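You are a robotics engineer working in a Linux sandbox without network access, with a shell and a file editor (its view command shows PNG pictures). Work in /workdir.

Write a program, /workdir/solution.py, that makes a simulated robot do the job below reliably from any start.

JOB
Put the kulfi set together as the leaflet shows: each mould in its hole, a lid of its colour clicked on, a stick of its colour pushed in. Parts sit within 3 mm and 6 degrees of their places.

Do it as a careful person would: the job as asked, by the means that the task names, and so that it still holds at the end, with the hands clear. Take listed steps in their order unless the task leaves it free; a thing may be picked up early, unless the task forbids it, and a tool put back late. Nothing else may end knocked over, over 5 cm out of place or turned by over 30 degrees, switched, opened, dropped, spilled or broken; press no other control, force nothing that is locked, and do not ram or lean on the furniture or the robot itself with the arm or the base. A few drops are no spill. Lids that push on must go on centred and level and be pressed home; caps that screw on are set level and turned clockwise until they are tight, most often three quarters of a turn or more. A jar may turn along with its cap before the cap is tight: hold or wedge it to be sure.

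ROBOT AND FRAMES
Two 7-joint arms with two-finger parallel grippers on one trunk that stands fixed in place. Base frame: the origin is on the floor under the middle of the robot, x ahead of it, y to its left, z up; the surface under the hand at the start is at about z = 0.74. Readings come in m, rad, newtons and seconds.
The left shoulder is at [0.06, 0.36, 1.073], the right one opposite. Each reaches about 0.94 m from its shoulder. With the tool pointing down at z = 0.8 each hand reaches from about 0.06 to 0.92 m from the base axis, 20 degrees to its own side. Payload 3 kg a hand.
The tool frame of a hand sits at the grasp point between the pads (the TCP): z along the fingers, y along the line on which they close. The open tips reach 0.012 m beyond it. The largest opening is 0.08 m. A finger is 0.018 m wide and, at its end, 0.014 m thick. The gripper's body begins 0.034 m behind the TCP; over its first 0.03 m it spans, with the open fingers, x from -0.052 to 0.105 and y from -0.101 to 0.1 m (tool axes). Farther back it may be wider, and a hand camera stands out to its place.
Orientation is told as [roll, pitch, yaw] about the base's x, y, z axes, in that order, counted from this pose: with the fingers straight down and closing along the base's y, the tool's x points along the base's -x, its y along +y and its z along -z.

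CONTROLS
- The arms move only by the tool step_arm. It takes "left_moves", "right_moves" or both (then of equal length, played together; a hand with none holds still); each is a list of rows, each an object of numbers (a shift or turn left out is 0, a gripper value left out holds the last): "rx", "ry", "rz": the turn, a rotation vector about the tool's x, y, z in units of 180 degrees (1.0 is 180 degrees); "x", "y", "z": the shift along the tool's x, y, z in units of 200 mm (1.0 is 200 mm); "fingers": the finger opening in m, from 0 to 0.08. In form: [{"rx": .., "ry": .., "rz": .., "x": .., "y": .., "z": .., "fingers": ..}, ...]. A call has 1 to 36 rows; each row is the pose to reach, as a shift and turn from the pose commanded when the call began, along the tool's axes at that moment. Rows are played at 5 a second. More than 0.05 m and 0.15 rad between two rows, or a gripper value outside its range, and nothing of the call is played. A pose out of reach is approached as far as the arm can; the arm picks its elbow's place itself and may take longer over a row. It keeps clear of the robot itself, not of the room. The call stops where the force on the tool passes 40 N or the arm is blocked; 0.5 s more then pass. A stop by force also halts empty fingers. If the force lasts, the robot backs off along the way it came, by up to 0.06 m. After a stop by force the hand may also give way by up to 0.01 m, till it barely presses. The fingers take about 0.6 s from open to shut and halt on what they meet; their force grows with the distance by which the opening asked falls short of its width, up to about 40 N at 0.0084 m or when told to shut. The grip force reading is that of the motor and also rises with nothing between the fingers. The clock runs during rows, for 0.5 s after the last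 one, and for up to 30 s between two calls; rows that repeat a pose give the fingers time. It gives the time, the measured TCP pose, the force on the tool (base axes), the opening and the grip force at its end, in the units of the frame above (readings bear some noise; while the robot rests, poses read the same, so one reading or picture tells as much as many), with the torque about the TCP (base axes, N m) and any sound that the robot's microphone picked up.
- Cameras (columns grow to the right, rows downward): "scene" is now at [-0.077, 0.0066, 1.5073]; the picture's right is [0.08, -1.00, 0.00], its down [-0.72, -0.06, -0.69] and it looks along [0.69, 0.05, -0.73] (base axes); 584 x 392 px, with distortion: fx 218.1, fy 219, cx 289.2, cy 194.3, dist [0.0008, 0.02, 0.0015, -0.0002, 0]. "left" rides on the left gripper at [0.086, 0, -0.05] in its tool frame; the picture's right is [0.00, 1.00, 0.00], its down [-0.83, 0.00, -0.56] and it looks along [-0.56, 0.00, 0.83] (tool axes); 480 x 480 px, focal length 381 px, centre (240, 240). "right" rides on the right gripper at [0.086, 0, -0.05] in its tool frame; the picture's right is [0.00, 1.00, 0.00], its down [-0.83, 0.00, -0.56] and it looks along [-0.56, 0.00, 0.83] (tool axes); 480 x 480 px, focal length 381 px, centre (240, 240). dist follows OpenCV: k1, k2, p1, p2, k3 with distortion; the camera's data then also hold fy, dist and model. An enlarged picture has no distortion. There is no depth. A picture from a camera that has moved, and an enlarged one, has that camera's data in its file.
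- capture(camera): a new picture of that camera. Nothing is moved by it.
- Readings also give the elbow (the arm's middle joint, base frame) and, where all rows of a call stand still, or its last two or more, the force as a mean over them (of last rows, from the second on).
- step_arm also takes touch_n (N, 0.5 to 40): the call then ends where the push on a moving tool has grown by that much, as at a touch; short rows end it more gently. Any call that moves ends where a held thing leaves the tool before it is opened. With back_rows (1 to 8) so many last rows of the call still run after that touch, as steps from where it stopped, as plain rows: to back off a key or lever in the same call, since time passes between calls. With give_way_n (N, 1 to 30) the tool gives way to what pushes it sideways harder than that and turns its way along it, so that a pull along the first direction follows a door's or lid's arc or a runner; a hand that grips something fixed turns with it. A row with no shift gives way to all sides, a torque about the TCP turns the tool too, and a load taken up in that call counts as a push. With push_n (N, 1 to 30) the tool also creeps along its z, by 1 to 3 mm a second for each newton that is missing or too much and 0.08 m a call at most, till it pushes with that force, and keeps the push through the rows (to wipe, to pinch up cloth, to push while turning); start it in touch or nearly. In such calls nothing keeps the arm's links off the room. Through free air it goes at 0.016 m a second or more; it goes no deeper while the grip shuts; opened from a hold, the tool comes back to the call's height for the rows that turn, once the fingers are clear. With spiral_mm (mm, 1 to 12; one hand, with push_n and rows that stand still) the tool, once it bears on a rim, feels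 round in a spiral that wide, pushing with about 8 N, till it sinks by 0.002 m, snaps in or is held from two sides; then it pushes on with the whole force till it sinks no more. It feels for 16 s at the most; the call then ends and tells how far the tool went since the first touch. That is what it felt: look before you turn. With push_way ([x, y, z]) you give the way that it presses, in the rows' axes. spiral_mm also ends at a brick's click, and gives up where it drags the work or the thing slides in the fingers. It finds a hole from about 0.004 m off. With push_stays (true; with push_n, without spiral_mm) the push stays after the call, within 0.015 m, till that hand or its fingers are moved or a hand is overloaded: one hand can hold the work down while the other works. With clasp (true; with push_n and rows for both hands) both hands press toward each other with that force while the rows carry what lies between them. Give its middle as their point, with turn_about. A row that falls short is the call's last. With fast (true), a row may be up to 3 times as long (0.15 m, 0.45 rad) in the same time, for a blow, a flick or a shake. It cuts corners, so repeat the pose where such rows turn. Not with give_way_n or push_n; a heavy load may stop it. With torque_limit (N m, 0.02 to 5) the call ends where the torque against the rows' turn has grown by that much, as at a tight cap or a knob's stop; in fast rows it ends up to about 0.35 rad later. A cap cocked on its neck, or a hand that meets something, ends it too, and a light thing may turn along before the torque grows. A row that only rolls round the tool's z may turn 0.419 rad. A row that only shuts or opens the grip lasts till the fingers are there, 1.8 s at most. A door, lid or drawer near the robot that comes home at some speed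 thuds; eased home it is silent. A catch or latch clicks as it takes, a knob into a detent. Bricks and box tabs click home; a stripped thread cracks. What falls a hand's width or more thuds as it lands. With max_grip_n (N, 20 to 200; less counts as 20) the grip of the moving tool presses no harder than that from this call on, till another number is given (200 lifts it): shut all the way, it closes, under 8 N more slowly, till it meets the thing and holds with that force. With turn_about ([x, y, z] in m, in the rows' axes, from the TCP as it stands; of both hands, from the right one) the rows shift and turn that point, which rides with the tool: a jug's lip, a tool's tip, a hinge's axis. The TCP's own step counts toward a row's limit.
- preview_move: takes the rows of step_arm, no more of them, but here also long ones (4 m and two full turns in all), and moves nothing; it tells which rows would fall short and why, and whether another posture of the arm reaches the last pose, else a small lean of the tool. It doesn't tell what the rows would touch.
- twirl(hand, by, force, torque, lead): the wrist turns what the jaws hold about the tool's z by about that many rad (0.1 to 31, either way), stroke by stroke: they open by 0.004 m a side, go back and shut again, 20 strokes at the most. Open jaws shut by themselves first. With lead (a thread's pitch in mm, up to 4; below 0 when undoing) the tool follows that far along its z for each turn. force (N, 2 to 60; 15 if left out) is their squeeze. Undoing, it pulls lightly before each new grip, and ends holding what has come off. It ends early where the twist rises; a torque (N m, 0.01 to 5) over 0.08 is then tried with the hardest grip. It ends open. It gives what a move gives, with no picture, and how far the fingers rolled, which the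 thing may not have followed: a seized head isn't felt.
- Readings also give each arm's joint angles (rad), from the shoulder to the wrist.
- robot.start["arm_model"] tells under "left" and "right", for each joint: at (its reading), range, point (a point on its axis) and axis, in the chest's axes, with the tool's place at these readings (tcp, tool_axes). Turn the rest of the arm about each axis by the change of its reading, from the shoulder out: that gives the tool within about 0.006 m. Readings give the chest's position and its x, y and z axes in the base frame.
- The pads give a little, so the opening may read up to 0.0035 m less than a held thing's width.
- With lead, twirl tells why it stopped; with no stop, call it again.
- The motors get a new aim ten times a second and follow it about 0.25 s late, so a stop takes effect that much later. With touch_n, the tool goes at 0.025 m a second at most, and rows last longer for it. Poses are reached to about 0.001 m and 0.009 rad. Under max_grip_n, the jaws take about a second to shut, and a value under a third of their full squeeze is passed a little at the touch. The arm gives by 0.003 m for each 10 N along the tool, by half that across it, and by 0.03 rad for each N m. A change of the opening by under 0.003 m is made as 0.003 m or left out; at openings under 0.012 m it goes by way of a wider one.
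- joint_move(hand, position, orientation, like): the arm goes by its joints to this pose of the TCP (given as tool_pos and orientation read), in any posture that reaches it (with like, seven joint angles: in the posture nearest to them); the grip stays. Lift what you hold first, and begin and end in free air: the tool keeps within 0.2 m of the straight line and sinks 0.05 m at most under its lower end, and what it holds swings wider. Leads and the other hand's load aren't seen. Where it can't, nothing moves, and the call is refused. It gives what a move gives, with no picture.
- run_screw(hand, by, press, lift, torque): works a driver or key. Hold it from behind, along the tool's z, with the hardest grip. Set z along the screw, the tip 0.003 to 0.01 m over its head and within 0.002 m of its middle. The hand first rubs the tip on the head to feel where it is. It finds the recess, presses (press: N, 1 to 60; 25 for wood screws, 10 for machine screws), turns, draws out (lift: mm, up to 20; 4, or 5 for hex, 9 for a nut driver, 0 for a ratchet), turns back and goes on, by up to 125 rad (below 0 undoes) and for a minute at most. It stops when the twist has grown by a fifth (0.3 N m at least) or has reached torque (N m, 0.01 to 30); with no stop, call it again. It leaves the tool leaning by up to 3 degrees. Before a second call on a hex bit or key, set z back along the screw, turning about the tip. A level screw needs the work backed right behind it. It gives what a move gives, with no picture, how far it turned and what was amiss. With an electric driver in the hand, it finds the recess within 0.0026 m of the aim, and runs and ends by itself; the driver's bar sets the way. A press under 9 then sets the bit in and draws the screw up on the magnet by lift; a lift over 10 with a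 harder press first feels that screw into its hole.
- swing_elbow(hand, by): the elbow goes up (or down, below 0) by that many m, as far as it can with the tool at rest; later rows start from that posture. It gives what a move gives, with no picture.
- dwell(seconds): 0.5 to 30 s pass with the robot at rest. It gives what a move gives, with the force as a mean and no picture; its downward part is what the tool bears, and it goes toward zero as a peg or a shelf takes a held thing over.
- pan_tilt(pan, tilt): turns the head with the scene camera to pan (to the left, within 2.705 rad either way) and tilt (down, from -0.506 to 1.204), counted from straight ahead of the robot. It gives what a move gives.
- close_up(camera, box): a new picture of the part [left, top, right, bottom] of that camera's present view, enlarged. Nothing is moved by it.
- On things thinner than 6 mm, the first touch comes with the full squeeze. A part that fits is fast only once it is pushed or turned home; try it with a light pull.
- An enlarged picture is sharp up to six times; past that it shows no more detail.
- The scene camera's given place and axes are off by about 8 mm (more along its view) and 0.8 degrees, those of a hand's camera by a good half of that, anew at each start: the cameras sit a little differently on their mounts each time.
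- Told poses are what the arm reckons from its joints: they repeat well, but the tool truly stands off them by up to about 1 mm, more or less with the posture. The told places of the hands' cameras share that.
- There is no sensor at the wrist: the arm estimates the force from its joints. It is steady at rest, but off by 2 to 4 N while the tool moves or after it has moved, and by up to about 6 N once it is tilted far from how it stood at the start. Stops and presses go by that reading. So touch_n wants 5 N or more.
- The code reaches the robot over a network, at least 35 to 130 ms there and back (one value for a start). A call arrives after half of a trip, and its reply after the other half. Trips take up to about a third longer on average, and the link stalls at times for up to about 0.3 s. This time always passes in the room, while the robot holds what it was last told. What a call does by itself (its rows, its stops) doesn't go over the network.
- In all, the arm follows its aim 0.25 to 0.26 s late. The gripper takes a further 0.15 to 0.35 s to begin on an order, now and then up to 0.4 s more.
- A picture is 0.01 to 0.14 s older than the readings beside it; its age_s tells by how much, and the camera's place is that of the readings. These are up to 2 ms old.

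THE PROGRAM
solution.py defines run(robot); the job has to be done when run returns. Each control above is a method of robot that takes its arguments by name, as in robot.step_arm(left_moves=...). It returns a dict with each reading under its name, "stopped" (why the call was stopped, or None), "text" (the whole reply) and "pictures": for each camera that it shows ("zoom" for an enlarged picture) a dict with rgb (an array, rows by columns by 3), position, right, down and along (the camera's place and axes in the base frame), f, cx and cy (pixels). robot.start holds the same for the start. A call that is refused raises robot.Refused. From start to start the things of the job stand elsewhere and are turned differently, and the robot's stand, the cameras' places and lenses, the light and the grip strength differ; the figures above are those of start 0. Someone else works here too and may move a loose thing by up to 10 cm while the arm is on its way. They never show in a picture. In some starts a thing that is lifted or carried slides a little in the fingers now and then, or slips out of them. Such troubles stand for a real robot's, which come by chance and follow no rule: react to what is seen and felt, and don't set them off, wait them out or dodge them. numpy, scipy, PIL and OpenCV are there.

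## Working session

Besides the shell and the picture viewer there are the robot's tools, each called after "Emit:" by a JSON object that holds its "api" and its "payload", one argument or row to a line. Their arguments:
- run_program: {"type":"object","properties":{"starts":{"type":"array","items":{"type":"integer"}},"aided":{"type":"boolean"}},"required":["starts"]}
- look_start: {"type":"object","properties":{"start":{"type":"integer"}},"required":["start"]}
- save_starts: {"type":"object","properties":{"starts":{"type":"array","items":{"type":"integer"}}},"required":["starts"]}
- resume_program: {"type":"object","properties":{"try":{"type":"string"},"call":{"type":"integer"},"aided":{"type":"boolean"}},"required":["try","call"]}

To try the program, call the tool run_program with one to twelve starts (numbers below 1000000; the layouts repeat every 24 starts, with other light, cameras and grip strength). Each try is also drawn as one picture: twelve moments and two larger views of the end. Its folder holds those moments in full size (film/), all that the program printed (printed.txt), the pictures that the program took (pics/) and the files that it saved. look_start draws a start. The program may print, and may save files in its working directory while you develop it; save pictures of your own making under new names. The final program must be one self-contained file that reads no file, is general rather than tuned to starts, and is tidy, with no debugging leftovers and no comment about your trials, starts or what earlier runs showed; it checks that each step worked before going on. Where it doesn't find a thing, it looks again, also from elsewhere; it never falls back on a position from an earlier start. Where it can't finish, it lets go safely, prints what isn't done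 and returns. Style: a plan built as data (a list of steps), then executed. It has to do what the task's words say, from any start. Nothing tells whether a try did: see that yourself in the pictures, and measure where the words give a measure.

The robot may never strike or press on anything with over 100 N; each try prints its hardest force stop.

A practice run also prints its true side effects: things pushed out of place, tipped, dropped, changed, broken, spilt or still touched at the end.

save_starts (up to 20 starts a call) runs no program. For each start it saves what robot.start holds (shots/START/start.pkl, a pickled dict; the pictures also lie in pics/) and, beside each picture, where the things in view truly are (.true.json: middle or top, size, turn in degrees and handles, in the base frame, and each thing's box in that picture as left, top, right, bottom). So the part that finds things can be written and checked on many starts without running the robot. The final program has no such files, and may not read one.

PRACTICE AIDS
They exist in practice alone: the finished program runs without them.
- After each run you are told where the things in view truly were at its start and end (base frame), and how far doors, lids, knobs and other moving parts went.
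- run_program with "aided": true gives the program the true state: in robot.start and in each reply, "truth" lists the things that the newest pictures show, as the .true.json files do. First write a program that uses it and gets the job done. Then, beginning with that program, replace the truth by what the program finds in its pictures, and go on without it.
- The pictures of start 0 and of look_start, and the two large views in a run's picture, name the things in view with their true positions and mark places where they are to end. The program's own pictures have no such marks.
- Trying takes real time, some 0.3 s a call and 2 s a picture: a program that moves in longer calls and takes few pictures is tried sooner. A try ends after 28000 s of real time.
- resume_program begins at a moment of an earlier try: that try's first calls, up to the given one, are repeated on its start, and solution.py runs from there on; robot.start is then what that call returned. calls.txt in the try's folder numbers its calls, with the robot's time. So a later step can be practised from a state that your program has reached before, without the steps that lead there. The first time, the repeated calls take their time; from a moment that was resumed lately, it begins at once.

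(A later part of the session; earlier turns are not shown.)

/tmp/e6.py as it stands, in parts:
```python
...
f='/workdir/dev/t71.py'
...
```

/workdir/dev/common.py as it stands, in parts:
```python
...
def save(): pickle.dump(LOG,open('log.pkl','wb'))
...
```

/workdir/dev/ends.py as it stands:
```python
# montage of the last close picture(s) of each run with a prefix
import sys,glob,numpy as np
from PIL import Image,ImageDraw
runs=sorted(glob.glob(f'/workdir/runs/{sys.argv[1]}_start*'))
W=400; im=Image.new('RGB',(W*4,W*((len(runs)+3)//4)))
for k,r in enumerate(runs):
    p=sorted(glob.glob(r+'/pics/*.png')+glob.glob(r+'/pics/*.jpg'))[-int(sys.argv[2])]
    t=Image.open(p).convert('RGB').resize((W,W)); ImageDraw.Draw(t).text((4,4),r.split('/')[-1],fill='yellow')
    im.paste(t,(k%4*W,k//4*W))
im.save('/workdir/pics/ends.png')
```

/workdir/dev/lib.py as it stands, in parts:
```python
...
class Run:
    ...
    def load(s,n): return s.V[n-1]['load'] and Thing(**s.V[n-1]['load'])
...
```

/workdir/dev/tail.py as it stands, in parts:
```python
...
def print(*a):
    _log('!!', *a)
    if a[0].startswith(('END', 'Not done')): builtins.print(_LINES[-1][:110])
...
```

Emit:
{"api": "run_program", "payload": {
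  "starts": [272,273,274,275,276,277,278,279,280,281,282,283],
  "aided": false
}}

```text
start 272: the program ran to its end; ended at 864 s after 510 calls; force stops 0; side effects: none; picture: runs/076_start272/film.png
truly, at the start (base frame, m): kulfi stand middle [0.778, 0.086, 0.765], turned 54.0 degrees; red mould middle [0.772, 0.362, 0.78], turned -24.0 degrees; red stick middle [0.501, 0.101, 0.791], turned -91.0 degrees; yellow mould middle [0.515, 0.434, 0.78], turned 86.0 degrees; yellow stick middle [0.502, 0.236, 0.791], turned -91.0 degrees; green mould middle [0.67, 0.511, 0.78], turned 70.0 degrees; green stick middle [0.5, 0.056, 0.791], turned -91.0 degrees; blue mould middle [0.579, 0.069, 0.78], turned -36.0 degrees; blue stick middle [0.501, 0.146, 0.791], turned -91.0 degrees; pink mould middle [0.779, 0.279, 0.78], turned -140.0 degrees; pink stick middle [0.5, 0.011, 0.791], turned -91.0 degrees; purple mould middle [0.635, 0.281, 0.78], turned -83.0 degrees; purple stick middle [0.502, 0.191, 0.791], turned -91.0 degrees; red lid middle [0.639, -0.183, 0.749], turned -93.0 degrees; yellow lid middle [0.849, -0.1, 0.749], turned 51.0 degrees; green lid middle [0.764, -0.244, 0.749], turned -145.0 degrees
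truly, at the end (base frame, m): kulfi stand middle [0.689, 0.058, 0.765], turned 95.0 degrees; red mould middle [0.719, 0.131, 0.788], turned -42.0 degrees; red stick middle [0.719, 0.13, 0.826], turned -70.0 degrees; yellow mould middle [0.723, 0.06, 0.788], turned 57.0 degrees; yellow stick middle [0.724, 0.06, 0.826], turned -100.0 degrees; green mould middle [0.73, -0.009, 0.788], turned 31.0 degrees; green stick middle [0.73, -0.009, 0.826], turned -81.0 degrees; blue mould middle [0.649, 0.125, 0.788], turned -66.0 degrees; blue stick middle [0.649, 0.125, 0.826], turned -92.0 degrees; pink mould middle [0.654, 0.055, 0.788], turned -141.0 degrees; pink stick middle [0.654, 0.056, 0.826], turned -91.0 degrees; purple mould middle [0.659, -0.015, 0.788], turned -14.0 degrees; purple stick middle [0.66, -0.015, 0.826], turned -102.0 degrees; red lid middle [0.719, 0.131, 0.829], turned -57.0 degrees; yellow lid middle [0.723, 0.06, 0.829], turned 103.0 degrees; green lid middle [0.73, -0.009, 0.829], turned -145.0 degrees
fit the purple mould: the purple mould is not where it was
The kulfi set is put together.

start 273: the program ran to its end; ended at 774 s after 449 calls; force stops 0; side effects: none; picture: runs/076_start273/film.png
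truly, at the start (base frame, m): kulfi stand middle [0.69, 0.075, 0.765], turned 91.0 degrees; red mould middle [0.689, 0.261, 0.78], turned 158.0 degrees; red stick middle [0.507, 0.067, 0.791], turned -89.0 degrees; yellow mould middle [0.527, 0.28, 0.78], turned -5.0 degrees; yellow stick middle [0.505, 0.202, 0.791], turned -89.0 degrees; green mould middle [0.837, 0.458, 0.78], turned 169.0 degrees; green stick middle [0.508, 0.022, 0.791], turned -89.0 degrees; blue mould middle [0.622, 0.425, 0.78], turned 15.0 degrees; blue stick middle [0.506, 0.112, 0.791], turned -89.0 degrees; pink mould middle [0.787, 0.261, 0.78], turned -52.0 degrees; pink stick middle [0.509, -0.023, 0.791], turned -89.0 degrees; purple mould middle [0.483, 0.49, 0.78], turned 20.0 degrees; purple stick middle [0.505, 0.157, 0.791], turned -89.0 degrees; red lid middle [0.798, -0.292, 0.749], turned 72.0 degrees; yellow lid middle [0.612, -0.131, 0.749], turned 73.0 degrees; green lid middle [0.776, -0.094, 0.749], turned 147.0 degrees
truly, at the end (base frame, m): kulfi stand middle [0.647, 0.047, 0.765], turned 91.0 degrees; red mould middle [0.681, 0.117, 0.788], turned 138.0 degrees; red stick middle [0.681, 0.117, 0.826], turned -79.0 degrees; yellow mould middle [0.681, 0.047, 0.788], turned -26.0 degrees; yellow stick middle [0.682, 0.047, 0.826], turned -99.0 degrees; green mould middle [0.683, -0.024, 0.788], turned 115.0 degrees; green stick middle [0.684, -0.023, 0.826], turned -89.0 degrees; blue mould middle [0.611, 0.117, 0.788], turned 5.0 degrees; blue stick middle [0.611, 0.117, 0.826], turned -89.0 degrees; pink mould middle [0.612, 0.047, 0.788], turned -51.0 degrees; pink stick middle [0.612, 0.047, 0.826], turned -69.0 degrees; purple mould middle [0.613, -0.024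, 0.788], turned 0.0 degrees; purple stick middle [0.613, -0.024, 0.826], turned -99.0 degrees; red lid middle [0.681, 0.117, 0.829], turned 72.0 degrees; yellow lid middle [0.681, 0.047, 0.829], turned 52.0 degrees; green lid middle [0.683, -0.024, 0.829], turned -174.0 degrees
The kulfi set is put together.

start 274: the program ran to its end; ended at 775 s after 451 calls; force stops 0; side effects: none; picture: runs/076_start274/film.png
truly, at the start (base frame, m): kulfi stand middle [0.726, 0.086, 0.765], turned -11.0 degrees; red mould middle [0.628, 0.444, 0.78], turned 178.0 degrees; red stick middle [0.499, 0.083, 0.791], turned -93.0 degrees; yellow mould middle [0.589, 0.364, 0.78], turned 114.0 degrees; yellow stick middle [0.507, 0.218, 0.791], turned -93.0 degrees; green mould middle [0.773, 0.231, 0.78], turned -126.0 degrees; green stick middle [0.497, 0.038, 0.791], turned -93.0 degrees; blue mould middle [0.68, 0.281, 0.78], turned -150.0 degrees; blue stick middle [0.502, 0.128, 0.791], turned -93.0 degrees; pink mould middle [0.773, 0.34, 0.78], turned -173.0 degrees; pink stick middle [0.494, -0.006, 0.791], turned -93.0 degrees; purple mould middle [0.497, 0.369, 0.78], turned 74.0 degrees; purple stick middle [0.505, 0.173, 0.791], turned -93.0 degrees; red lid middle [0.704, -0.144, 0.749], turned -1.0 degrees; yellow lid middle [0.554, -0.313, 0.749], turned 135.0 degrees; green lid middle [0.618, -0.135, 0.749], turned -128.0 degrees
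truly, at the end (base frame, m): kulfi stand middle [0.667, 0.053, 0.765], turned -51.0 degrees; red mould middle [0.65, 0.129, 0.788], turned 149.0 degrees; red stick middle [0.651, 0.129, 0.826], turned -83.0 degrees; yellow mould middle [0.694, 0.075, 0.788], turned 84.0 degrees; yellow stick middle [0.695, 0.075, 0.826], turned -103.0 degrees; green mould middle [0.738, 0.02, 0.788], turned -139.0 degrees; green stick middle [0.738, 0.02, 0.826], turned -84.0 degrees; blue mould middle [0.596, 0.085, 0.788], turned 170.0 degrees; blue stick middle [0.596, 0.084, 0.826], turned -94.0 degrees; pink mould middle [0.64, 0.031, 0.788], turned 147.0 degrees; pink stick middle [0.64, 0.032, 0.826], turned -92.0 degrees; purple mould middle [0.684, -0.024, 0.788], turned 25.0 degrees; purple stick middle [0.684, -0.024, 0.826], turned -105.0 degrees; red lid middle [0.65, 0.129, 0.829], turned 28.0 degrees; yellow lid middle [0.694, 0.075, 0.829], turned 174.0 degrees; green lid middle [0.738, 0.02, 0.829], turned -132.0 degrees
The kulfi set is put together.

start 275: the program ran to its end; ended at 1616 s after 813 calls; force stops 0; side effects: none; picture: runs/076_start275/film.png
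truly, at the start (base frame, m): kulfi stand middle [0.803, -0.051, 0.765], turned 24.0 degrees; red mould middle [0.636, 0.276, 0.78], turned -92.0 degrees; red stick middle [0.605, 0.049, 0.791], turned -87.0 degrees; yellow mould middle [0.72, 0.212, 0.78], turned -124.0 degrees; yellow stick middle [0.598, 0.184, 0.791], turned -87.0 degrees; green mould middle [0.912, 0.355, 0.78], turned 117.0 degrees; green stick middle [0.608, 0.004, 0.791], turned -87.0 degrees; blue mould middle [0.717, 0.314, 0.78], turned -88.0 degrees; blue stick middle [0.603, 0.094, 0.791], turned -87.0 degrees; pink mould middle [0.688, 0.128, 0.78], turned -130.0 degrees; pink stick middle [0.61, -0.041, 0.791], turned -87.0 degrees; purple mould middle [0.807, 0.22, 0.78], turned 32.0 degrees; purple stick middle [0.601, 0.139, 0.791], turned -87.0 degrees; red lid middle [0.606, -0.397, 0.749], turned 50.0 degrees; yellow lid middle [0.692, -0.375, 0.749], turned 50.0 degrees; green lid middle [0.899, 0.103, 0.749], turned 79.0 degrees
truly, at the end (base frame, m): kulfi stand middle [0.731, -0.025, 0.765], turned 83.0 degrees; red mould middle [0.775, 0.04, 0.788], turned -109.0 degrees; red stick middle [0.776, 0.04, 0.826], turned -97.0 degrees; yellow mould middle [0.766, -0.029, 0.788], turned -123.0 degrees; yellow stick middle [0.766, -0.029, 0.826], turned -116.0 degrees; green mould middle [0.756, -0.098, 0.788], turned 57.0 degrees; green stick middle [0.756, -0.099, 0.826], turned -97.0 degrees; blue mould middle [0.705, 0.05, 0.788], turned -99.0 degrees; blue stick middle [0.705, 0.049, 0.826], turned -87.0 degrees; pink mould middle [0.696, -0.02, 0.788], turned -41.0 degrees; pink stick middle [0.696, -0.02, 0.826], turned -87.0 degrees; purple mould middle [0.688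, -0.09, 0.788], turned -19.0 degrees; purple stick middle [0.688, -0.09, 0.826], turned -97.0 degrees; red lid middle [0.775, 0.04, 0.829], turned 54.0 degrees; yellow lid middle [0.766, -0.029, 0.829], turned 55.0 degrees; green lid middle [0.756, -0.098, 0.829], turned -124.0 degrees
draw the stand into reach: the green lid had to be pushed
draw the stand into reach: the green lid had to be pushed
draw the stand into reach: the green lid had to be pushed
draw the stand into reach: the green lid had to be pushed
draw the stand into reach: the green lid had to be pushed
draw the stand into reach: the green lid had to be pushed
draw the stand into reach: the green lid had to be pushed
draw the stand into reach: the green lid had to be pushed
The kulfi set is put together.

start 276: the program ran to its end; ended at 942 s after 515 calls; force stops 0; side effects: none; picture: runs/076_start276/film.png
truly, at the start (base frame, m): kulfi stand middle [0.784, 0.088, 0.765], turned -78.0 degrees; red mould middle [0.795, 0.295, 0.78], turned 37.0 degrees; red stick middle [0.509, 0.142, 0.791], turned -83.0 degrees; yellow mould middle [0.52, 0.356, 0.78], turned 19.0 degrees; yellow stick middle [0.492, 0.276, 0.791], turned -83.0 degrees; green mould middle [0.684, 0.356, 0.78], turned 111.0 degrees; green stick middle [0.514, 0.097, 0.791], turned -83.0 degrees; blue mould middle [0.656, 0.457, 0.78], turned -139.0 degrees; blue stick middle [0.503, 0.186, 0.791], turned -83.0 degrees; pink mould middle [0.628, 0.237, 0.78], turned 13.0 degrees; pink stick middle [0.52, 0.053, 0.791], turned -83.0 degrees; purple mould middle [0.766, 0.492, 0.78], turned 66.0 degrees; purple stick middle [0.497, 0.231, 0.791], turned -83.0 degrees; red lid middle [0.639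, -0.154, 0.749], turned -111.0 degrees; yellow lid middle [0.551, -0.284, 0.749], turned 6.0 degrees; green lid middle [0.548, -0.15, 0.749], turned 151.0 degrees
truly, at the end (base frame, m): kulfi stand middle [0.695, -0.018, 0.765], turned -108.0 degrees; red mould middle [0.75, 0.038, 0.788], turned 16.0 degrees; red stick middle [0.75, 0.038, 0.826], turned -82.0 degrees; yellow mould middle [0.728, -0.029, 0.788], turned -13.0 degrees; yellow stick middle [0.728, -0.029, 0.826], turned -93.0 degrees; green mould middle [0.707, -0.095, 0.788], turned 123.0 degrees; green stick middle [0.708, -0.094, 0.826], turned -93.0 degrees; blue mould middle [0.683, 0.06, 0.788], turned -171.0 degrees; blue stick middle [0.683, 0.06, 0.826], turned -82.0 degrees; pink mould middle [0.661, -0.006, 0.788], turned 3.0 degrees; pink stick middle [0.662, -0.006, 0.826], turned -82.0 degrees; purple mould middle [0.639, -0.074, 0.788], turned 27.0 degrees; purple stick middle [0.64, -0.074, 0.826], turned -103.0 degrees; red lid middle [0.75, 0.038, 0.829], turned -163.0 degrees; yellow lid middle [0.728, -0.029, 0.829], turned 65.0 degrees; green lid middle [0.707, -0.095, 0.829], turned -170.0 degrees
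draw the stand into reach: the blue lid had to be pushed
The kulfi set is put together.

start 277: the program ran to its end; ended at 775 s after 450 calls; force stops 0; side effects: none; picture: runs/076_start277/film.png
truly, at the start (base frame, m): kulfi stand middle [0.779, 0.213, 0.765], turned 73.0 degrees; red mould middle [0.685, 0.027, 0.78], turned 102.0 degrees; red stick middle [0.525, -0.02, 0.791], turned -96.0 degrees; yellow mould middle [0.633, -0.085, 0.78], turned -124.0 degrees; yellow stick middle [0.539, 0.114, 0.791], turned -96.0 degrees; green mould middle [0.523, 0.468, 0.78], turned 119.0 degrees; green stick middle [0.521, -0.065, 0.791], turned -96.0 degrees; blue mould middle [0.592, 0.394, 0.78], turned -5.0 degrees; blue stick middle [0.53, 0.025, 0.791], turned -96.0 degrees; pink mould middle [0.593, 0.301, 0.78], turned 49.0 degrees; pink stick middle [0.516, -0.11, 0.791], turned -96.0 degrees; purple mould middle [0.749, 0.41, 0.78], turned -74.0 degrees; purple stick middle [0.534, 0.069, 0.791], turned -96.0 degrees; red lid middle [0.677, -0.387, 0.749], turned -154.0 degrees; yellow lid middle [0.895, -0.19, 0.749], turned -133.0 degrees; green lid middle [0.757, -0.206, 0.749], turned -17.0 degrees
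truly, at the end (base frame, m): kulfi stand middle [0.66, 0.063, 0.765], turned 92.0 degrees; red mould middle [0.692, 0.135, 0.788], turned 71.0 degrees; red stick middle [0.693, 0.136, 0.826], turned -75.0 degrees; yellow mould middle [0.695, 0.064, 0.788], turned -130.0 degrees; yellow stick middle [0.695, 0.064, 0.826], turned -97.0 degrees; green mould middle [0.698, -0.006, 0.788], turned 80.0 degrees; green stick middle [0.698, -0.006, 0.826], turned -105.0 degrees; blue mould middle [0.623, 0.132, 0.788], turned -13.0 degrees; blue stick middle [0.623, 0.133, 0.826], turned -46.0 degrees; pink mould middle [0.625, 0.062, 0.788], turned 51.0 degrees; pink stick middle [0.626, 0.061, 0.826], turned -76.0 degrees; purple mould middle [0.628, -0.009, 0.788], turned -85.0 degrees; purple stick middle [0.628, -0.009, 0.826], turned -95.0 degrees; red lid middle [0.692, 0.135, 0.829], turned -145.0 degrees; yellow lid middle [0.695, 0.064, 0.829], turned 172.0 degrees; green lid middle [0.698, -0.006, 0.829], turned -26.0 degrees
The kulfi set is put together.

start 278: the program ran to its end; ended at 786 s after 466 calls; force stops 0; side effects: none; picture: runs/076_start278/film.png
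truly, at the start (base frame, m): kulfi stand middle [0.705, 0.05, 0.765], turned -90.0 degrees; red mould middle [0.82, 0.167, 0.78], turned -20.0 degrees; red stick middle [0.526, 0.024, 0.791], turned -92.0 degrees; yellow mould middle [0.787, 0.324, 0.78], turned -120.0 degrees; yellow stick middle [0.532, 0.159, 0.791], turned -92.0 degrees; green mould middle [0.671, 0.203, 0.78], turned -22.0 degrees; green stick middle [0.525, -0.021, 0.791], turned -92.0 degrees; blue mould middle [0.529, 0.413, 0.78], turned 73.0 degrees; blue stick middle [0.528, 0.069, 0.791], turned -92.0 degrees; pink mould middle [0.559, 0.281, 0.78], turned 23.0 degrees; pink stick middle [0.523, -0.066, 0.791], turned -92.0 degrees; purple mould middle [0.637, 0.378, 0.78], turned 140.0 degrees; purple stick middle [0.53, 0.114, 0.791], turned -92.0 degrees; red lid middle [0.529, -0.389, 0.749], turned 129.0 degrees; yellow lid middle [0.483, -0.182, 0.749], turned 93.0 degrees; green lid middle [0.636, -0.295, 0.749], turned -84.0 degrees
truly, at the end (base frame, m): kulfi stand middle [0.659, 0.032, 0.765], turned -90.0 degrees; red mould middle [0.695, 0.102, 0.788], turned -38.0 degrees; red stick middle [0.695, 0.102, 0.826], turned -82.0 degrees; yellow mould middle [0.694, 0.032, 0.788], turned -141.0 degrees; yellow stick middle [0.695, 0.032, 0.826], turned -93.0 degrees; green mould middle [0.695, -0.038, 0.788], turned -42.0 degrees; green stick middle [0.695, -0.038, 0.826], turned -92.0 degrees; blue mould middle [0.624, 0.101, 0.788], turned 64.0 degrees; blue stick middle [0.625, 0.101, 0.826], turned -82.0 degrees; pink mould middle [0.624, 0.031, 0.788], turned 23.0 degrees; pink stick middle [0.625, 0.031, 0.826], turned -71.0 degrees; purple mould middle [0.625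, -0.039, 0.788], turned 131.0 degrees; purple stick middle [0.626, -0.039, 0.826], turned -104.0 degrees; red lid middle [0.695, 0.102, 0.829], turned 139.0 degrees; yellow lid middle [0.694, 0.032, 0.829], turned 133.0 degrees; green lid middle [0.695, -0.038, 0.829], turned -84.0 degrees
The kulfi set is put together.

start 279: the program ran to its end; ended at 781 s after 458 calls; force stops 0; side effects: none; picture: runs/076_start279/film.png
truly, at the start (base frame, m): kulfi stand middle [0.761, 0.035, 0.765], turned 175.0 degrees; red mould middle [0.664, 0.288, 0.78], turned 179.0 degrees; red stick middle [0.553, 0.121, 0.791], turned -83.0 degrees; yellow mould middle [0.667, 0.488, 0.78], turned -114.0 degrees; yellow stick middle [0.538, 0.255, 0.791], turned -83.0 degrees; green mould middle [0.87, 0.513, 0.78], turned -95.0 degrees; green stick middle [0.558, 0.076, 0.791], turned -83.0 degrees; blue mould middle [0.751, 0.574, 0.78], turned -180.0 degrees; blue stick middle [0.548, 0.166, 0.791], turned -83.0 degrees; pink mould middle [0.735, 0.303, 0.78], turned -156.0 degrees; pink stick middle [0.564, 0.032, 0.791], turned -83.0 degrees; purple mould middle [0.862, 0.273, 0.78], turned -49.0 degrees; purple stick middle [0.543, 0.21, 0.791], turned -83.0 degrees; red lid middle [0.803, -0.393, 0.749], turned -128.0 degrees; yellow lid middle [0.628, -0.146, 0.749], turned 98.0 degrees; green lid middle [0.838, -0.252, 0.749], turned 27.0 degrees
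truly, at the end (base frame, m): kulfi stand middle [0.69, 0.017, 0.765], turned 99.0 degrees; red mould middle [0.715, 0.091, 0.788], turned 151.0 degrees; red stick middle [0.715, 0.092, 0.826], turned -84.0 degrees; yellow mould middle [0.726, 0.022, 0.788], turned -153.0 degrees; yellow stick middle [0.726, 0.022, 0.826], turned -94.0 degrees; green mould middle [0.737, -0.047, 0.788], turned 174.0 degrees; green stick middle [0.737, -0.047, 0.826], turned -103.0 degrees; blue mould middle [0.645, 0.08, 0.788], turned 91.0 degrees; blue stick middle [0.646, 0.08, 0.826], turned -83.0 degrees; pink mould middle [0.656, 0.011, 0.788], turned 135.0 degrees; pink stick middle [0.656, 0.01, 0.826], turned -83.0 degrees; purple mould middle [0.667, -0.058, 0.788], turned -162.0 degrees; purple stick middle [0.668, -0.059, 0.826], turned -105.0 degrees; red lid middle [0.715, 0.091, 0.829], turned -107.0 degrees; yellow lid middle [0.726, 0.022, 0.829], turned 128.0 degrees; green lid middle [0.737, -0.047, 0.829], turned 76.0 degrees
draw the stand into reach: the white stand is not where it was
The kulfi set is put together.

start 280: the program ran to its end; ended at 890 s after 512 calls; force stops 0; side effects: none; picture: runs/076_start280/film.png
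truly, at the start (base frame, m): kulfi stand middle [0.805, 0.171, 0.765], turned -14.0 degrees; red mould middle [0.518, 0.199, 0.78], turned 55.0 degrees; red stick middle [0.602, 0.075, 0.791], turned -90.0 degrees; yellow mould middle [0.753, 0.448, 0.78], turned 176.0 degrees; yellow stick middle [0.601, 0.21, 0.791], turned -90.0 degrees; green mould middle [0.831, 0.359, 0.78], turned -44.0 degrees; green stick middle [0.602, 0.03, 0.791], turned -90.0 degrees; blue mould middle [0.623, 0.41, 0.78], turned 25.0 degrees; blue stick middle [0.602, 0.12, 0.791], turned -90.0 degrees; pink mould middle [0.938, 0.469, 0.78], turned 137.0 degrees; pink stick middle [0.602, -0.015, 0.791], turned -90.0 degrees; purple mould middle [0.727, 0.625, 0.78], turned -72.0 degrees; purple stick middle [0.601, 0.165, 0.791], turned -90.0 degrees; red lid middle [0.872, -0.263, 0.749], turned 156.0 degrees; yellow lid middle [0.639, -0.215, 0.749], turned 164.0 degrees; green lid middle [0.743, -0.02, 0.749], turned 50.0 degrees
truly, at the end (base frame, m): kulfi stand middle [0.731, 0.021, 0.765], turned -84.0 degrees; red mould middle [0.759, 0.094, 0.788], turned 35.0 degrees; red stick middle [0.759, 0.093, 0.826], turned -89.0 degrees; yellow mould middle [0.766, 0.024, 0.788], turned 147.0 degrees; yellow stick middle [0.766, 0.024, 0.826], turned -120.0 degrees; green mould middle [0.773, -0.045, 0.788], turned -56.0 degrees; green stick middle [0.773, -0.044, 0.826], turned -99.0 degrees; blue mould middle [0.688, 0.086, 0.788], turned -24.0 degrees; blue stick middle [0.688, 0.087, 0.826], turned -89.0 degrees; pink mould middle [0.697, 0.018, 0.788], turned 98.0 degrees; pink stick middle [0.697, 0.017, 0.826], turned -89.0 degrees; purple mould middle [0.703,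 -0.053, 0.788], turned -102.0 degrees; purple stick middle [0.703, -0.053, 0.826], turned -109.0 degrees; red lid middle [0.759, 0.094, 0.829], turned 177.0 degrees; yellow lid middle [0.766, 0.024, 0.829], turned 155.0 degrees; green lid middle [0.773, -0.045, 0.829], turned 47.0 degrees
fit the blue mould: the blue mould is not where it was
The kulfi set is put together.

start 281: the program ran to its end; ended at 988 s after 569 calls; force stops 0; side effects: none; picture: runs/076_start281/film.png
truly, at the start (base frame, m): kulfi stand middle [0.773, 0.044, 0.765], turned -117.0 degrees; red mould middle [0.717, 0.45, 0.78], turned -32.0 degrees; red stick middle [0.488, -0.055, 0.791], turned -88.0 degrees; yellow mould middle [0.563, 0.299, 0.78], turned -24.0 degrees; yellow stick middle [0.483, 0.08, 0.791], turned -88.0 degrees; green mould middle [0.585, 0.092, 0.78], turned -16.0 degrees; green stick middle [0.49, -0.1, 0.791], turned -88.0 degrees; blue mould middle [0.644, 0.262, 0.78], turned -120.0 degrees; blue stick middle [0.487, -0.01, 0.791], turned -88.0 degrees; pink mould middle [0.815, 0.356, 0.78], turned 159.0 degrees; pink stick middle [0.491, -0.145, 0.791], turned -88.0 degrees; purple mould middle [0.686, 0.347, 0.78], turned 81.0 degrees; purple stick middle [0.485, 0.035, 0.791], turned -88.0 degrees; red lid middle [0.522, -0.348, 0.749], turned -169.0 degrees; yellow lid middle [0.831, -0.395, 0.749], turned -81.0 degrees; green lid middle [0.579, -0.045, 0.749], turned -108.0 degrees
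truly, at the end (base frame, m): kulfi stand middle [0.699, 0.0, 0.765], turned -97.0 degrees; red mould middle [0.742, 0.066, 0.788], turned -62.0 degrees; red stick middle [0.742, 0.066, 0.826], turned -67.0 degrees; yellow mould middle [0.734, -0.004, 0.788], turned -44.0 degrees; yellow stick middle [0.734, -0.005, 0.826], turned -79.0 degrees; green mould middle [0.725, -0.074, 0.788], turned -15.0 degrees; green stick middle [0.726, -0.073, 0.826], turned -99.0 degrees; blue mould middle [0.672, 0.074, 0.788], turned -132.0 degrees; blue stick middle [0.673, 0.073, 0.826], turned -68.0 degrees; pink mould middle [0.663, 0.004, 0.788], turned 151.0 degrees; pink stick middle [0.664, 0.005, 0.826], turned -78.0 degrees; purple mould middle [0.655, -0.065, 0.788], turned 73.0 degrees; purple stick middle [0.655, -0.065, 0.826], turned -88.0 degrees; red lid middle [0.742, 0.066, 0.829], turned -180.0 degrees; yellow lid middle [0.734, -0.004, 0.829], turned -81.0 degrees; green lid middle [0.725, -0.074, 0.829], turned -47.0 degrees
clear the room round the stand: the green lid slipped out of the fingers
fit the green lid: the fingers did not close on the green lid
The kulfi set is put together.

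start 282: the program ran to its end; ended at 804 s after 482 calls; force stops 0; side effects: none; picture: runs/076_start282/film.png
truly, at the start (base frame, m): kulfi stand middle [0.721, 0.14, 0.765], turned -95.0 degrees; red mould middle [0.591, 0.409, 0.78], turned 84.0 degrees; red stick middle [0.539, 0.07, 0.791], turned -89.0 degrees; yellow mould middle [0.791, 0.31, 0.78], turned -120.0 degrees; yellow stick middle [0.536, 0.205, 0.791], turned -89.0 degrees; green mould middle [0.709, 0.369, 0.78], turned -24.0 degrees; green stick middle [0.54, 0.025, 0.791], turned -89.0 degrees; blue mould middle [0.785, 0.458, 0.78], turned 29.0 degrees; blue stick middle [0.538, 0.115, 0.791], turned -89.0 degrees; pink mould middle [0.658, 0.499, 0.78], turned -173.0 degrees; pink stick middle [0.541, -0.02, 0.791], turned -89.0 degrees; purple mould middle [0.564, 0.287, 0.78], turned -136.0 degrees; purple stick middle [0.537, 0.16, 0.791], turned -89.0 degrees; red lid middle [0.636, -0.113, 0.749], turned 14.0 degrees; yellow lid middle [0.554, -0.119, 0.749], turned 89.0 degrees; green lid middle [0.777, -0.059, 0.749], turned -24.0 degrees
truly, at the end (base frame, m): kulfi stand middle [0.663, 0.067, 0.765], turned -85.0 degrees; red mould middle [0.692, 0.139, 0.788], turned 15.0 degrees; red stick middle [0.692, 0.14, 0.826], turned -68.0 degrees; yellow mould middle [0.697, 0.07, 0.788], turned -99.0 degrees; yellow stick middle [0.698, 0.069, 0.826], turned -99.0 degrees; green mould middle [0.704, 0.001, 0.788], turned 6.0 degrees; green stick middle [0.705, 0.001, 0.826], turned -79.0 degrees; blue mould middle [0.622, 0.133, 0.788], turned -32.0 degrees; blue stick middle [0.622, 0.134, 0.826], turned -88.0 degrees; pink mould middle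 [0.628, 0.064, 0.788], turned 136.0 degrees; pink stick middle [0.628, 0.064, 0.826], turned -68.0 degrees; purple mould middle [0.635, -0.006, 0.788], turned -135.0 degrees; purple stick middle [0.635, -0.006, 0.826], turned -99.0 degrees; red lid middle [0.692, 0.139, 0.829], turned -5.0 degrees; yellow lid middle [0.697, 0.07, 0.829], turned 61.0 degrees; green lid middle [0.704, 0.001, 0.829], turned -64.0 degrees
fit the green mould: the green mould is not where it was
The kulfi set is put together.

start 283: the program ran to its end; ended at 1168 s after 640 calls; force stops 0; side effects: none; picture: runs/076_start283/film.png
truly, at the start (base frame, m): kulfi stand middle [0.727, 0.094, 0.765], turned -115.0 degrees; red mould middle [0.49, 0.263, 0.78], turned -127.0 degrees; red stick middle [0.515, 0.03, 0.791], turned -94.0 degrees; yellow mould middle [0.645, 0.314, 0.78], turned -116.0 degrees; yellow stick middle [0.525, 0.164, 0.791], turned -94.0 degrees; green mould middle [0.575, 0.389, 0.78], turned 124.0 degrees; green stick middle [0.512, -0.015, 0.791], turned -94.0 degrees; blue mould middle [0.722, 0.402, 0.78], turned -58.0 degrees; blue stick middle [0.518, 0.074, 0.791], turned -94.0 degrees; pink mould middle [0.568, 0.305, 0.78], turned 30.0 degrees; pink stick middle [0.508, -0.06, 0.791], turned -94.0 degrees; purple mould middle [0.794, 0.356, 0.78], turned 67.0 degrees; purple stick middle [0.522, 0.119, 0.791], turned -94.0 degrees; red lid middle [0.629, -0.238, 0.749], turned -69.0 degrees; yellow lid middle [0.849, -0.415, 0.749], turned 116.0 degrees; green lid middle [0.711, -0.386, 0.749], turned 36.0 degrees
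truly, at the end (base frame, m): kulfi stand middle [0.653, 0.034, 0.765], turned -105.0 degrees; red mould middle [0.705, 0.093, 0.788], turned -138.0 degrees; red stick middle [0.706, 0.092, 0.826], turned -84.0 degrees; yellow mould middle [0.687, 0.025, 0.788], turned -137.0 degrees; yellow stick middle [0.688, 0.025, 0.826], turned -94.0 degrees; green mould middle [0.669, -0.043, 0.788], turned 82.0 degrees; green stick middle [0.669, -0.043, 0.826], turned -84.0 degrees; blue mould middle [0.637, 0.111, 0.788], turned -87.0 degrees; blue stick middle [0.638, 0.111, 0.826], turned -95.0 degrees; pink mould middle [0.619, 0.044, 0.788], turned 9.0 degrees; pink stick middle [0.62, 0.044, 0.826], turned -95.0 degrees; purple mould middle [0.601, -0.024, 0.788], turned 47.0 degrees; purple stick middle [0.601, -0.024, 0.826], turned -105.0 degrees; red lid middle [0.705, 0.093, 0.829], turned -106.0 degrees; yellow lid middle [0.687, 0.025, 0.829], turned -155.0 degrees; green lid middle [0.669, -0.043, 0.829], turned 26.0 degrees
fit the purple lid: the purple lid slipped out of the fingers
fit the pink lid: the pink lid slipped out of the fingers
The kulfi set is put together.
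```

```bash
cd /workdir && python dev/ends.py 076 3 && for s in 275 276; do for d in runs/*_start*; do n=${d##*start}; if [ $((n % 24)) -eq $((s % 24)) ] && [ $n -ge 200 ]; then echo "$d: $(grep -c 'had to be pushed' $d/printed.txt) pushes, $(wc -l < $d/calls.txt) calls"; fi; done; done
```

```text
runs/054_start203: 1 pushes, 618 calls
runs/060_start227: 1 pushes, 543 calls
runs/067_start251: 1 pushes, 502 calls
runs/076_start275: 8 pushes, 813 calls
runs/054_start204: 0 pushes, 478 calls
runs/060_start228: 0 pushes, 474 calls
runs/067_start252: 0 pushes, 493 calls
runs/076_start276: 1 pushes, 515 calls
```

View /workdir/pics/ends.png

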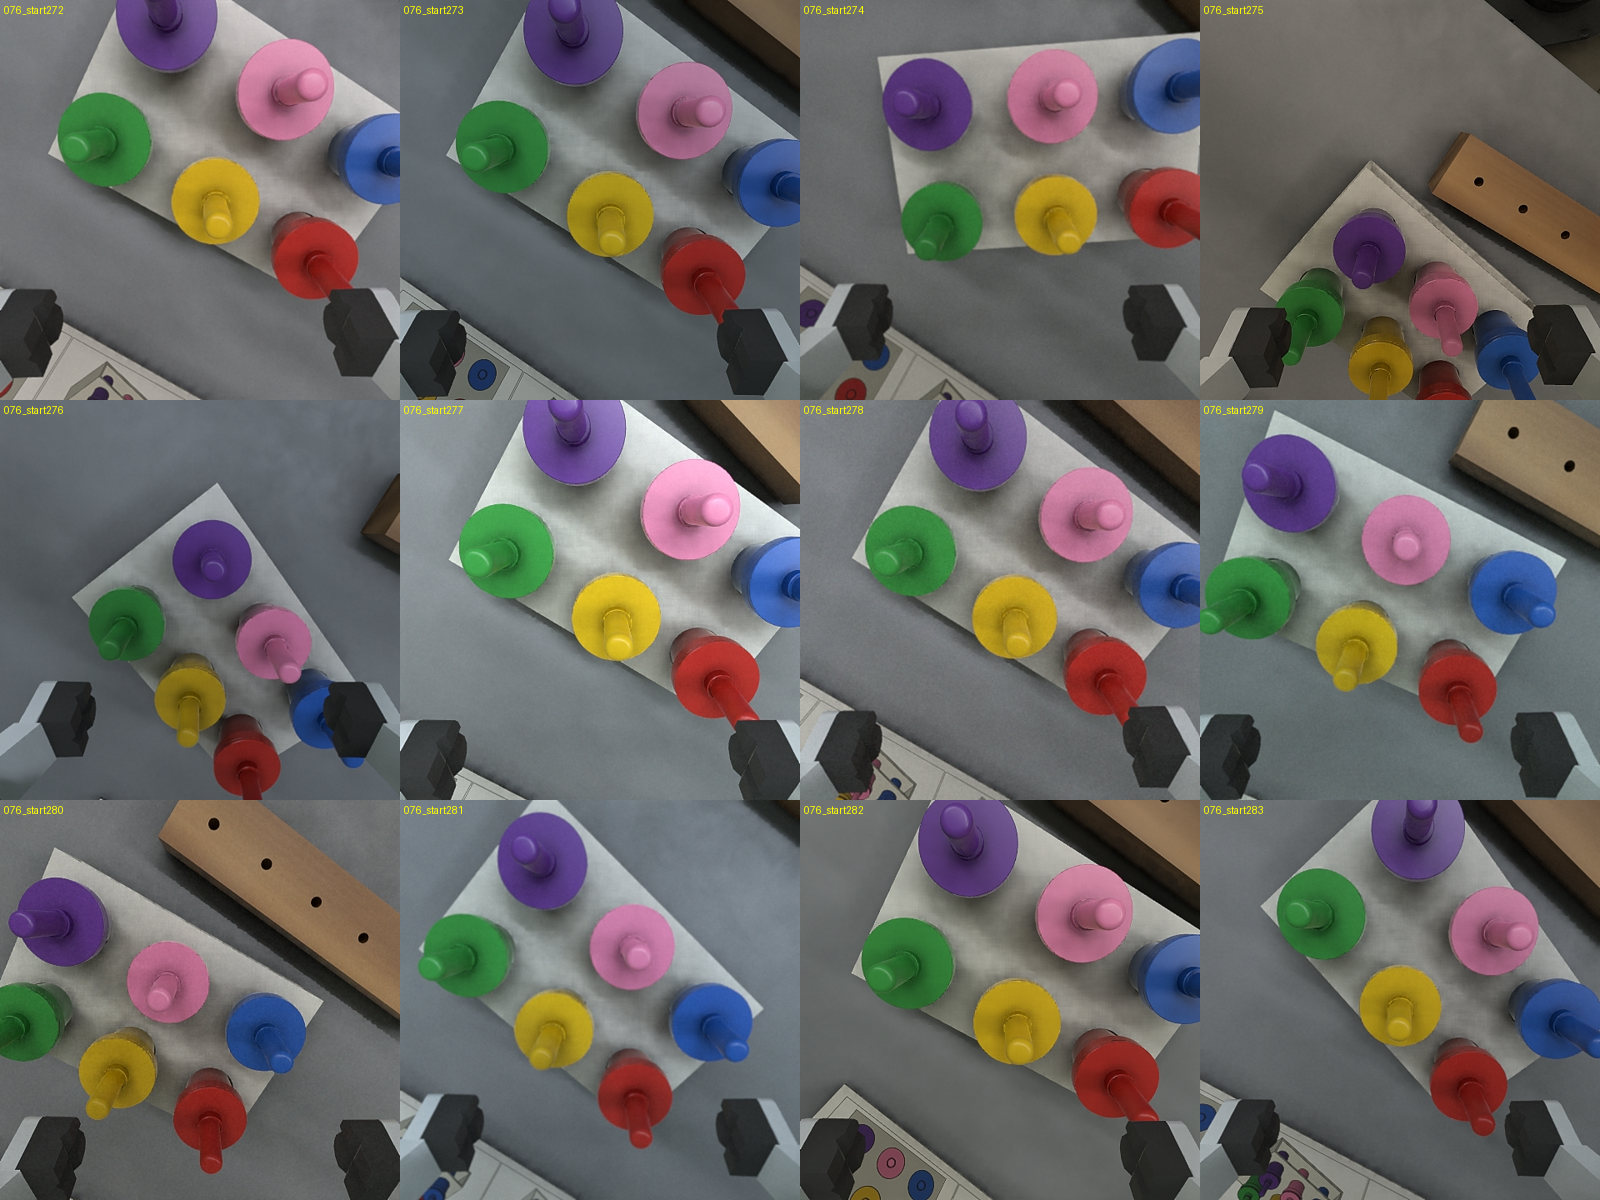

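```bash
cd /workdir && ls runs/076_start275/pics | wc -l && ls runs/076_start275/pics | head -4 && python - <<'EOF'
L=[l.split() for l in open('/workdir/runs/076_start275/calls.txt').read().splitlines()]
t=0;out=[];p=0
for l in L:
    n=int(l[0]); c=float(l[1])
    if l[3]=='capture': p+=1; out.append(f"[p{p}]")
    else: out.append(f"{n}:{c-t:.1f}")
    t=c
print(' '.join(out[48:250]))
EOF
sed -n 175,290p src/d_planner.py
```

```text
608
000_left.json
000_left.png
000_right.json
000_right.png
49:2.7 [p23] 51:3.5 [p24] 53:23.7 [p25] 55:1.6 56:1.0 57:4.3 58:3.3 59:2.9 60:1.6 61:4.2 [p26] 63:2.5 [p27] 65:2.1 [p28] 67:2.5 [p29] 69:2.6 [p30] 71:2.7 [p31] 73:3.3 74:1.9 75:4.7 [p32] 77:2.5 [p33] 79:2.1 [p34] 81:2.6 [p35] 83:2.5 [p36] 85:2.8 [p37] 87:5.8 88:4.6 [p38] 90:3.6 [p39] 92:3.5 [p40] 94:3.3 [p41] 96:18.1 97:3.0 [p42] 99:1.6 100:1.3 101:4.2 102:3.0 103:2.3 104:1.6 105:5.9 106:2.0 [p43] 108:2.5 [p44] 110:2.1 [p45] 112:2.5 [p46] 114:2.5 [p47] 116:2.7 [p48] 118:3.2 119:4.6 [p49] 121:2.5 [p50] 123:2.1 [p51] 125:2.5 [p52] 127:2.5 [p53] 129:2.7 [p54] 131:5.8 132:4.5 [p55] 134:3.6 [p56] 136:3.4 [p57] 138:3.3 [p58] 140:18.5 141:3.1 [p59] 143:1.6 144:1.2 145:4.2 146:2.9 147:2.2 148:1.7 149:5.2 150:2.0 [p60] 152:2.5 [p61] 154:2.2 [p62] 156:2.5 [p63] 158:2.5 [p64] 160:2.7 [p65] 162:3.1 163:2.2 164:4.4 [p66] 166:4.5 167:4.8 [p67] 169:2.1 [p68] 171:2.5 [p69] 173:2.5 [p70] 175:2.7 [p71] 177:5.7 178:1.7 179:4.5 [p72] 181:3.6 [p73] 183:3.4 [p74] 185:3.3 [p75] 187:15.2 [p76] 189:2.0 190:1.0 191:4.3 192:2.6 193:2.4 194:1.7 195:4.3 [p77] 197:2.5 [p78] 199:2.2 [p79] 201:2.5 [p80] 203:2.5 [p81] 205:2.8 [p82] 207:3.4 208:4.6 [p83] 210:2.5 [p84] 212:2.1 [p85] 214:2.5 [p86] 216:2.6 [p87] 218:2.7 [p88] 220:5.8 221:4.5 [p89] 223:3.6 [p90] 225:3.4 [p91] 227:3.3 [p92] 229:18.6 230:3.0 [p93] 232:1.8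 233:1.2 234:4.3 235:3.0 236:2.2 237:1.7 238:6.0 239:2.0 [p94] 241:2.5 [p95] 243:2.2 [p96] 245:2.5 [p97] 247:2.5 [p98] 249:2.7 [p99]
            costs = risks[some] + np.max([awkwardness(hand, at[some] + shift, yaws[some], tilts[some], 0.0, things)
                                          for shift in way], axis=0)
            if np.isfinite(costs.min()):
                pose = Pose(at[some[costs.argmin()]], axes[some[costs.argmin()]])
                touch = Grasp(hand, costs.min(), pose, 0.0, pose.to_tool(part), 0.0)
                found.append(Drag(touch, touch.cost + taking + 3 * far + 60 * abs(drift), way[-1]))
    return cheapest(found)


def best_transfer(options, goal, things):
    """The easiest way to the goal, of which the place and the lean count, with one of the grasps."""
    best = None
    for grasp in sorted(options, key=lambda option: option.cost):
        if best and best.cost < grasp.cost:
            break
        upright = np.arctan2(-grasp.load.axis[0], -grasp.load.axis[2])
        tilt = upright - np.sign(upright) * goal.lean
        if abs(tilt) <= TILTS.max() + 0.1:
            axes = tool_axes(YAWS, tilt)
            at = goal.middle - axes @ grasp.load.middle
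            costs = grasp.cost + awkwardness(grasp.hand, at, YAWS, tilt, grasp.opening(NARROW), things)
            k = costs.argmin()
            if costs[k] < (best.cost if best else np.inf):
                axis = heading(YAWS[k]) * np.sign(upright) * np.sin(goal.lean) + UP * np.cos(goal.lean)
                best = Transfer(grasp, costs[k], goal.posed(goal.middle, axis), axes[k])
    return best


def cheapest(options):
    return min(filter(None, options), key=lambda option: option.cost, default=None)


def stand_rim(foot, yaw):
    """Points round the foot of the stand, for any number of its places."""
    corners = np.array([(1, 1, 0), (-1, 1, 0), (-1, -1, 0), (1, -1, 0)]) * [*STAND_HALF, 0]
    edge = np.linspace(corners, np.roll(corners, 1, axis=0), 12, endpoint=False).reshape(-1, 3)
    return foot[..., None, :] + edge @ np.swapaxes(tool_axes(yaw) @ DOWN, -1, -2)


def stand_way(stand, shift, twist):
    """The stand's places on its way: the feet and the yaws."""
    shares = np.linspace(0, 1, 9)
    return stand.foot + shares[:, None] * shift, stand.yaw + shares * twist


def plan_stand(stand, hands, fixtures, parts):
    """Where both hands reach all holes with ease: the shift, the twist and the parts in the way."""
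    steps = np.arange(-12, 13) * 0.015
    moves = np.array([(x, y, 0, twist) for x in steps[steps < 0.05] for y in steps
                      for twist in np.radians(np.arange(-90, 91, 10))])
    holes = np.c_[HOLES, np.zeros(len(HOLES))] @ np.swapaxes(tool_axes(stand.yaw + moves[:, 3]) @ DOWN, 1, 2)
    holes += (stand.foot + moves[:, :3])[:, None]
    costs = 3 * length(moves[:, :3]) + 0.15 * np.abs(moves[:, 3]) + 0.3 * (length(moves) > 1e-6)
    for hand in hands:
        costs += np.mean(((length((holes - hand.shoulder)[..., :2]) - 0.77).clip(0) / 0.035) ** 2, axis=1)
    rims = stand_rim(stand.foot + moves[:, :3], stand.yaw + moves[:, 3])
    front = min(thing.foot[0] for thing in fixtures + parts) - 0.02
    costs[(clearance(rims, fixtures).min(1) < 0.014) | (rims[..., 0].min(1) < front)] += 1e3
    still = length(moves).argmin()
    best = costs[still] % 1e3, np.zeros(3), 0.0, []
    for k in np.argsort(costs)[:1500]:
        if costs[k] >= best[0]:
            break
        feet, yaws = stand_way(stand, moves[k, :3], moves[k, 3])
        room = clearance(stand_rim(feet, yaws), fixtures).min(1)
        if room[1:].min() < min(0.012, room[0]):
            continue
        swept = [replace(stand, foot=foot, axes=turn(UP * yaw)) for foot, yaw in zip(feet[1:], yaws[1:])]
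        room = clearance(np.array([part.middle for part in parts]) * [1, 1, 0], swept, 0.1)
        blocking = [part for part, free in zip(parts, room) if free < RADIUS[part.kind] + 0.012]
        if costs[k] + 0.5 * len(blocking) < best[0]:
            best = costs[k] + 0.5 * len(blocking), moves[k, :3], moves[k, 3], blocking
    return best[1:]


def plan_stand_grasp(stand, shift, twist, hands, things):
    """A hand and its poses that carry the stand along its way by a web between two holes."""
    feet, yaws = stand_way(stand, shift, twist)
    options = []
    for hand, (a, b), sense, tilt in itertools.product(hands, itertools.combinations(HOLES, 2), (1, -1),
                                                       np.radians([0, 10, 20, -10, -20])):
        if length(a - b) < 0.08:
            web = np.r_[(a + b) / 2, HEIGHT["stand"]]
            at = feet + tool_axes(yaws) @ DOWN @ web
            tool_yaws = yaws + bearing(a - b) + sense * np.pi / 2
            rolls = wrap(tool_yaws - hand.easy_yaw(at))
            if np.abs(np.diff(rolls)).max() < 1:
                cost = awkwardness(hand, at, tool_yaws, np.array(tilt), STAND_OPENING, things).max()
                poses = [Pose(*pose) for pose in zip(at, tool_axes(tool_yaws, tilt))]
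                options.append((cost + 8 * length(web[:2]), hand, poses))
    cost, hand, poses = min(options, key=lambda option: option[0])
    if not np.isfinite(cost):
        raise Trouble("no hand can take the stand")
    return hand, poses


def on_stand(thing, stand):
    return thing.kind in HEIGHT and clearance(thing.middle * [1, 1, 0], [stand]) == 0


def best_shove(hands, stand, part, things, spots):
    """The easiest push of the filled stand, by both fingertips on one of its edges, that makes room for a part."""
    aboard = [thing for thing in things if on_stand(thing, stand)]
    others = [thing for thing in things if not on_stand(thing, stand)]
    found = []
    for side, far in itertools.product(range(4), (0.06, 0.10, 0.15, 0.20, 0.25)):
        yaw = stand.yaw + side * np.pi / 2
        shift = far * heading(yaw)
        along, across = STAND_HALF[side % 2], STAND_HALF[1 - side % 2] - 0.003
        swept = stand.foot + lattice((along, along + far + 0.012), (-across, across), (0, 0)) @ turn(UP * yaw).T
        if length(spots - stand.foot - shift).min() > 0.02 or clearance(swept, others + [part]).min() == 0:
            continue
        there = [replace(thing, foot=thing.foot + shift) for thing in aboard]
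        span = min(length((stand.foot + shift - hand.shoulder)[:2]) for hand in hands)
        taking = taking_cost(hands, part, others + there)
        gain = clearance(part.middle, there, 0.11) - clearance(part.middle, aboard, 0.11)
```

```bash
cd /workdir && ls runs/076_start275/pics | sed -n '50,62p' && python - <<'EOF'
import glob,re
from PIL import Image, ImageDraw
fs=sorted(f for f in glob.glob('/workdir/runs/076_start275/pics/*.png') if not f.split('/')[-1].startswith('000'))
print(len(fs), fs[24], fs[41])
idx=[25,42,59,76,93,110,127,144]
W=400
im=Image.new('RGB',(W*4,W*2))
for k,i in enumerate(idx):
    p=Image.open(fs[i-1]).resize((W,W)); ImageDraw.Draw(p).text((4,4),fs[i-1].split('/')[-1],fill='yellow'); im.paste(p,((k%4)*W,(k//4)*W))
im.save('/workdir/pics/push275.png')
import json
for i in idx:
    d=json.load(open(fs[i-1][:-4]+'.json')); print(i,{k:d[k] for k in d if k in('position','along')})
EOF
```

```text
060_left.png
063_left.json
063_left.png
065_left.json
065_left.png
068_left.json
068_left.png
078_left.json
078_left.png
081_left.json
081_left.png
083_left.json
083_left.png
301 /workdir/runs/076_start275/pics/068_left.png /workdir/runs/076_start275/pics/121_left.png
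25 {'position': [0.7485, 0.1894, 0.8636], 'along': [0.8095, -0.4674, -0.3553]}
42 {'position': [0.9009, 0.1629, 0.9579], 'along': [-0.0797, 0.0186, -0.9966]}
59 {'position': [0.8988, 0.1614, 0.9584], 'along': [-0.0731, 0.0165, -0.9972]}
76 {'position': [0.7526, 0.1878, 0.8733], 'along': [0.8854, -0.1551, -0.4383]}
93 {'position': [0.899, 0.1614, 0.9598], 'along': [-0.0668, 0.0119, -0.9977]}
110 {'position': [0.7482, 0.1862, 0.8723], 'along': [0.8864, -0.1559, -0.436]}
127 {'position': [0.7462, 0.1862, 0.8727], 'along': [0.8843, -0.16, -0.4386]}
144 {'position': [0.9041, 0.1627, 0.9588], 'along': [-0.0696, 0.0216, -0.9974]}
```

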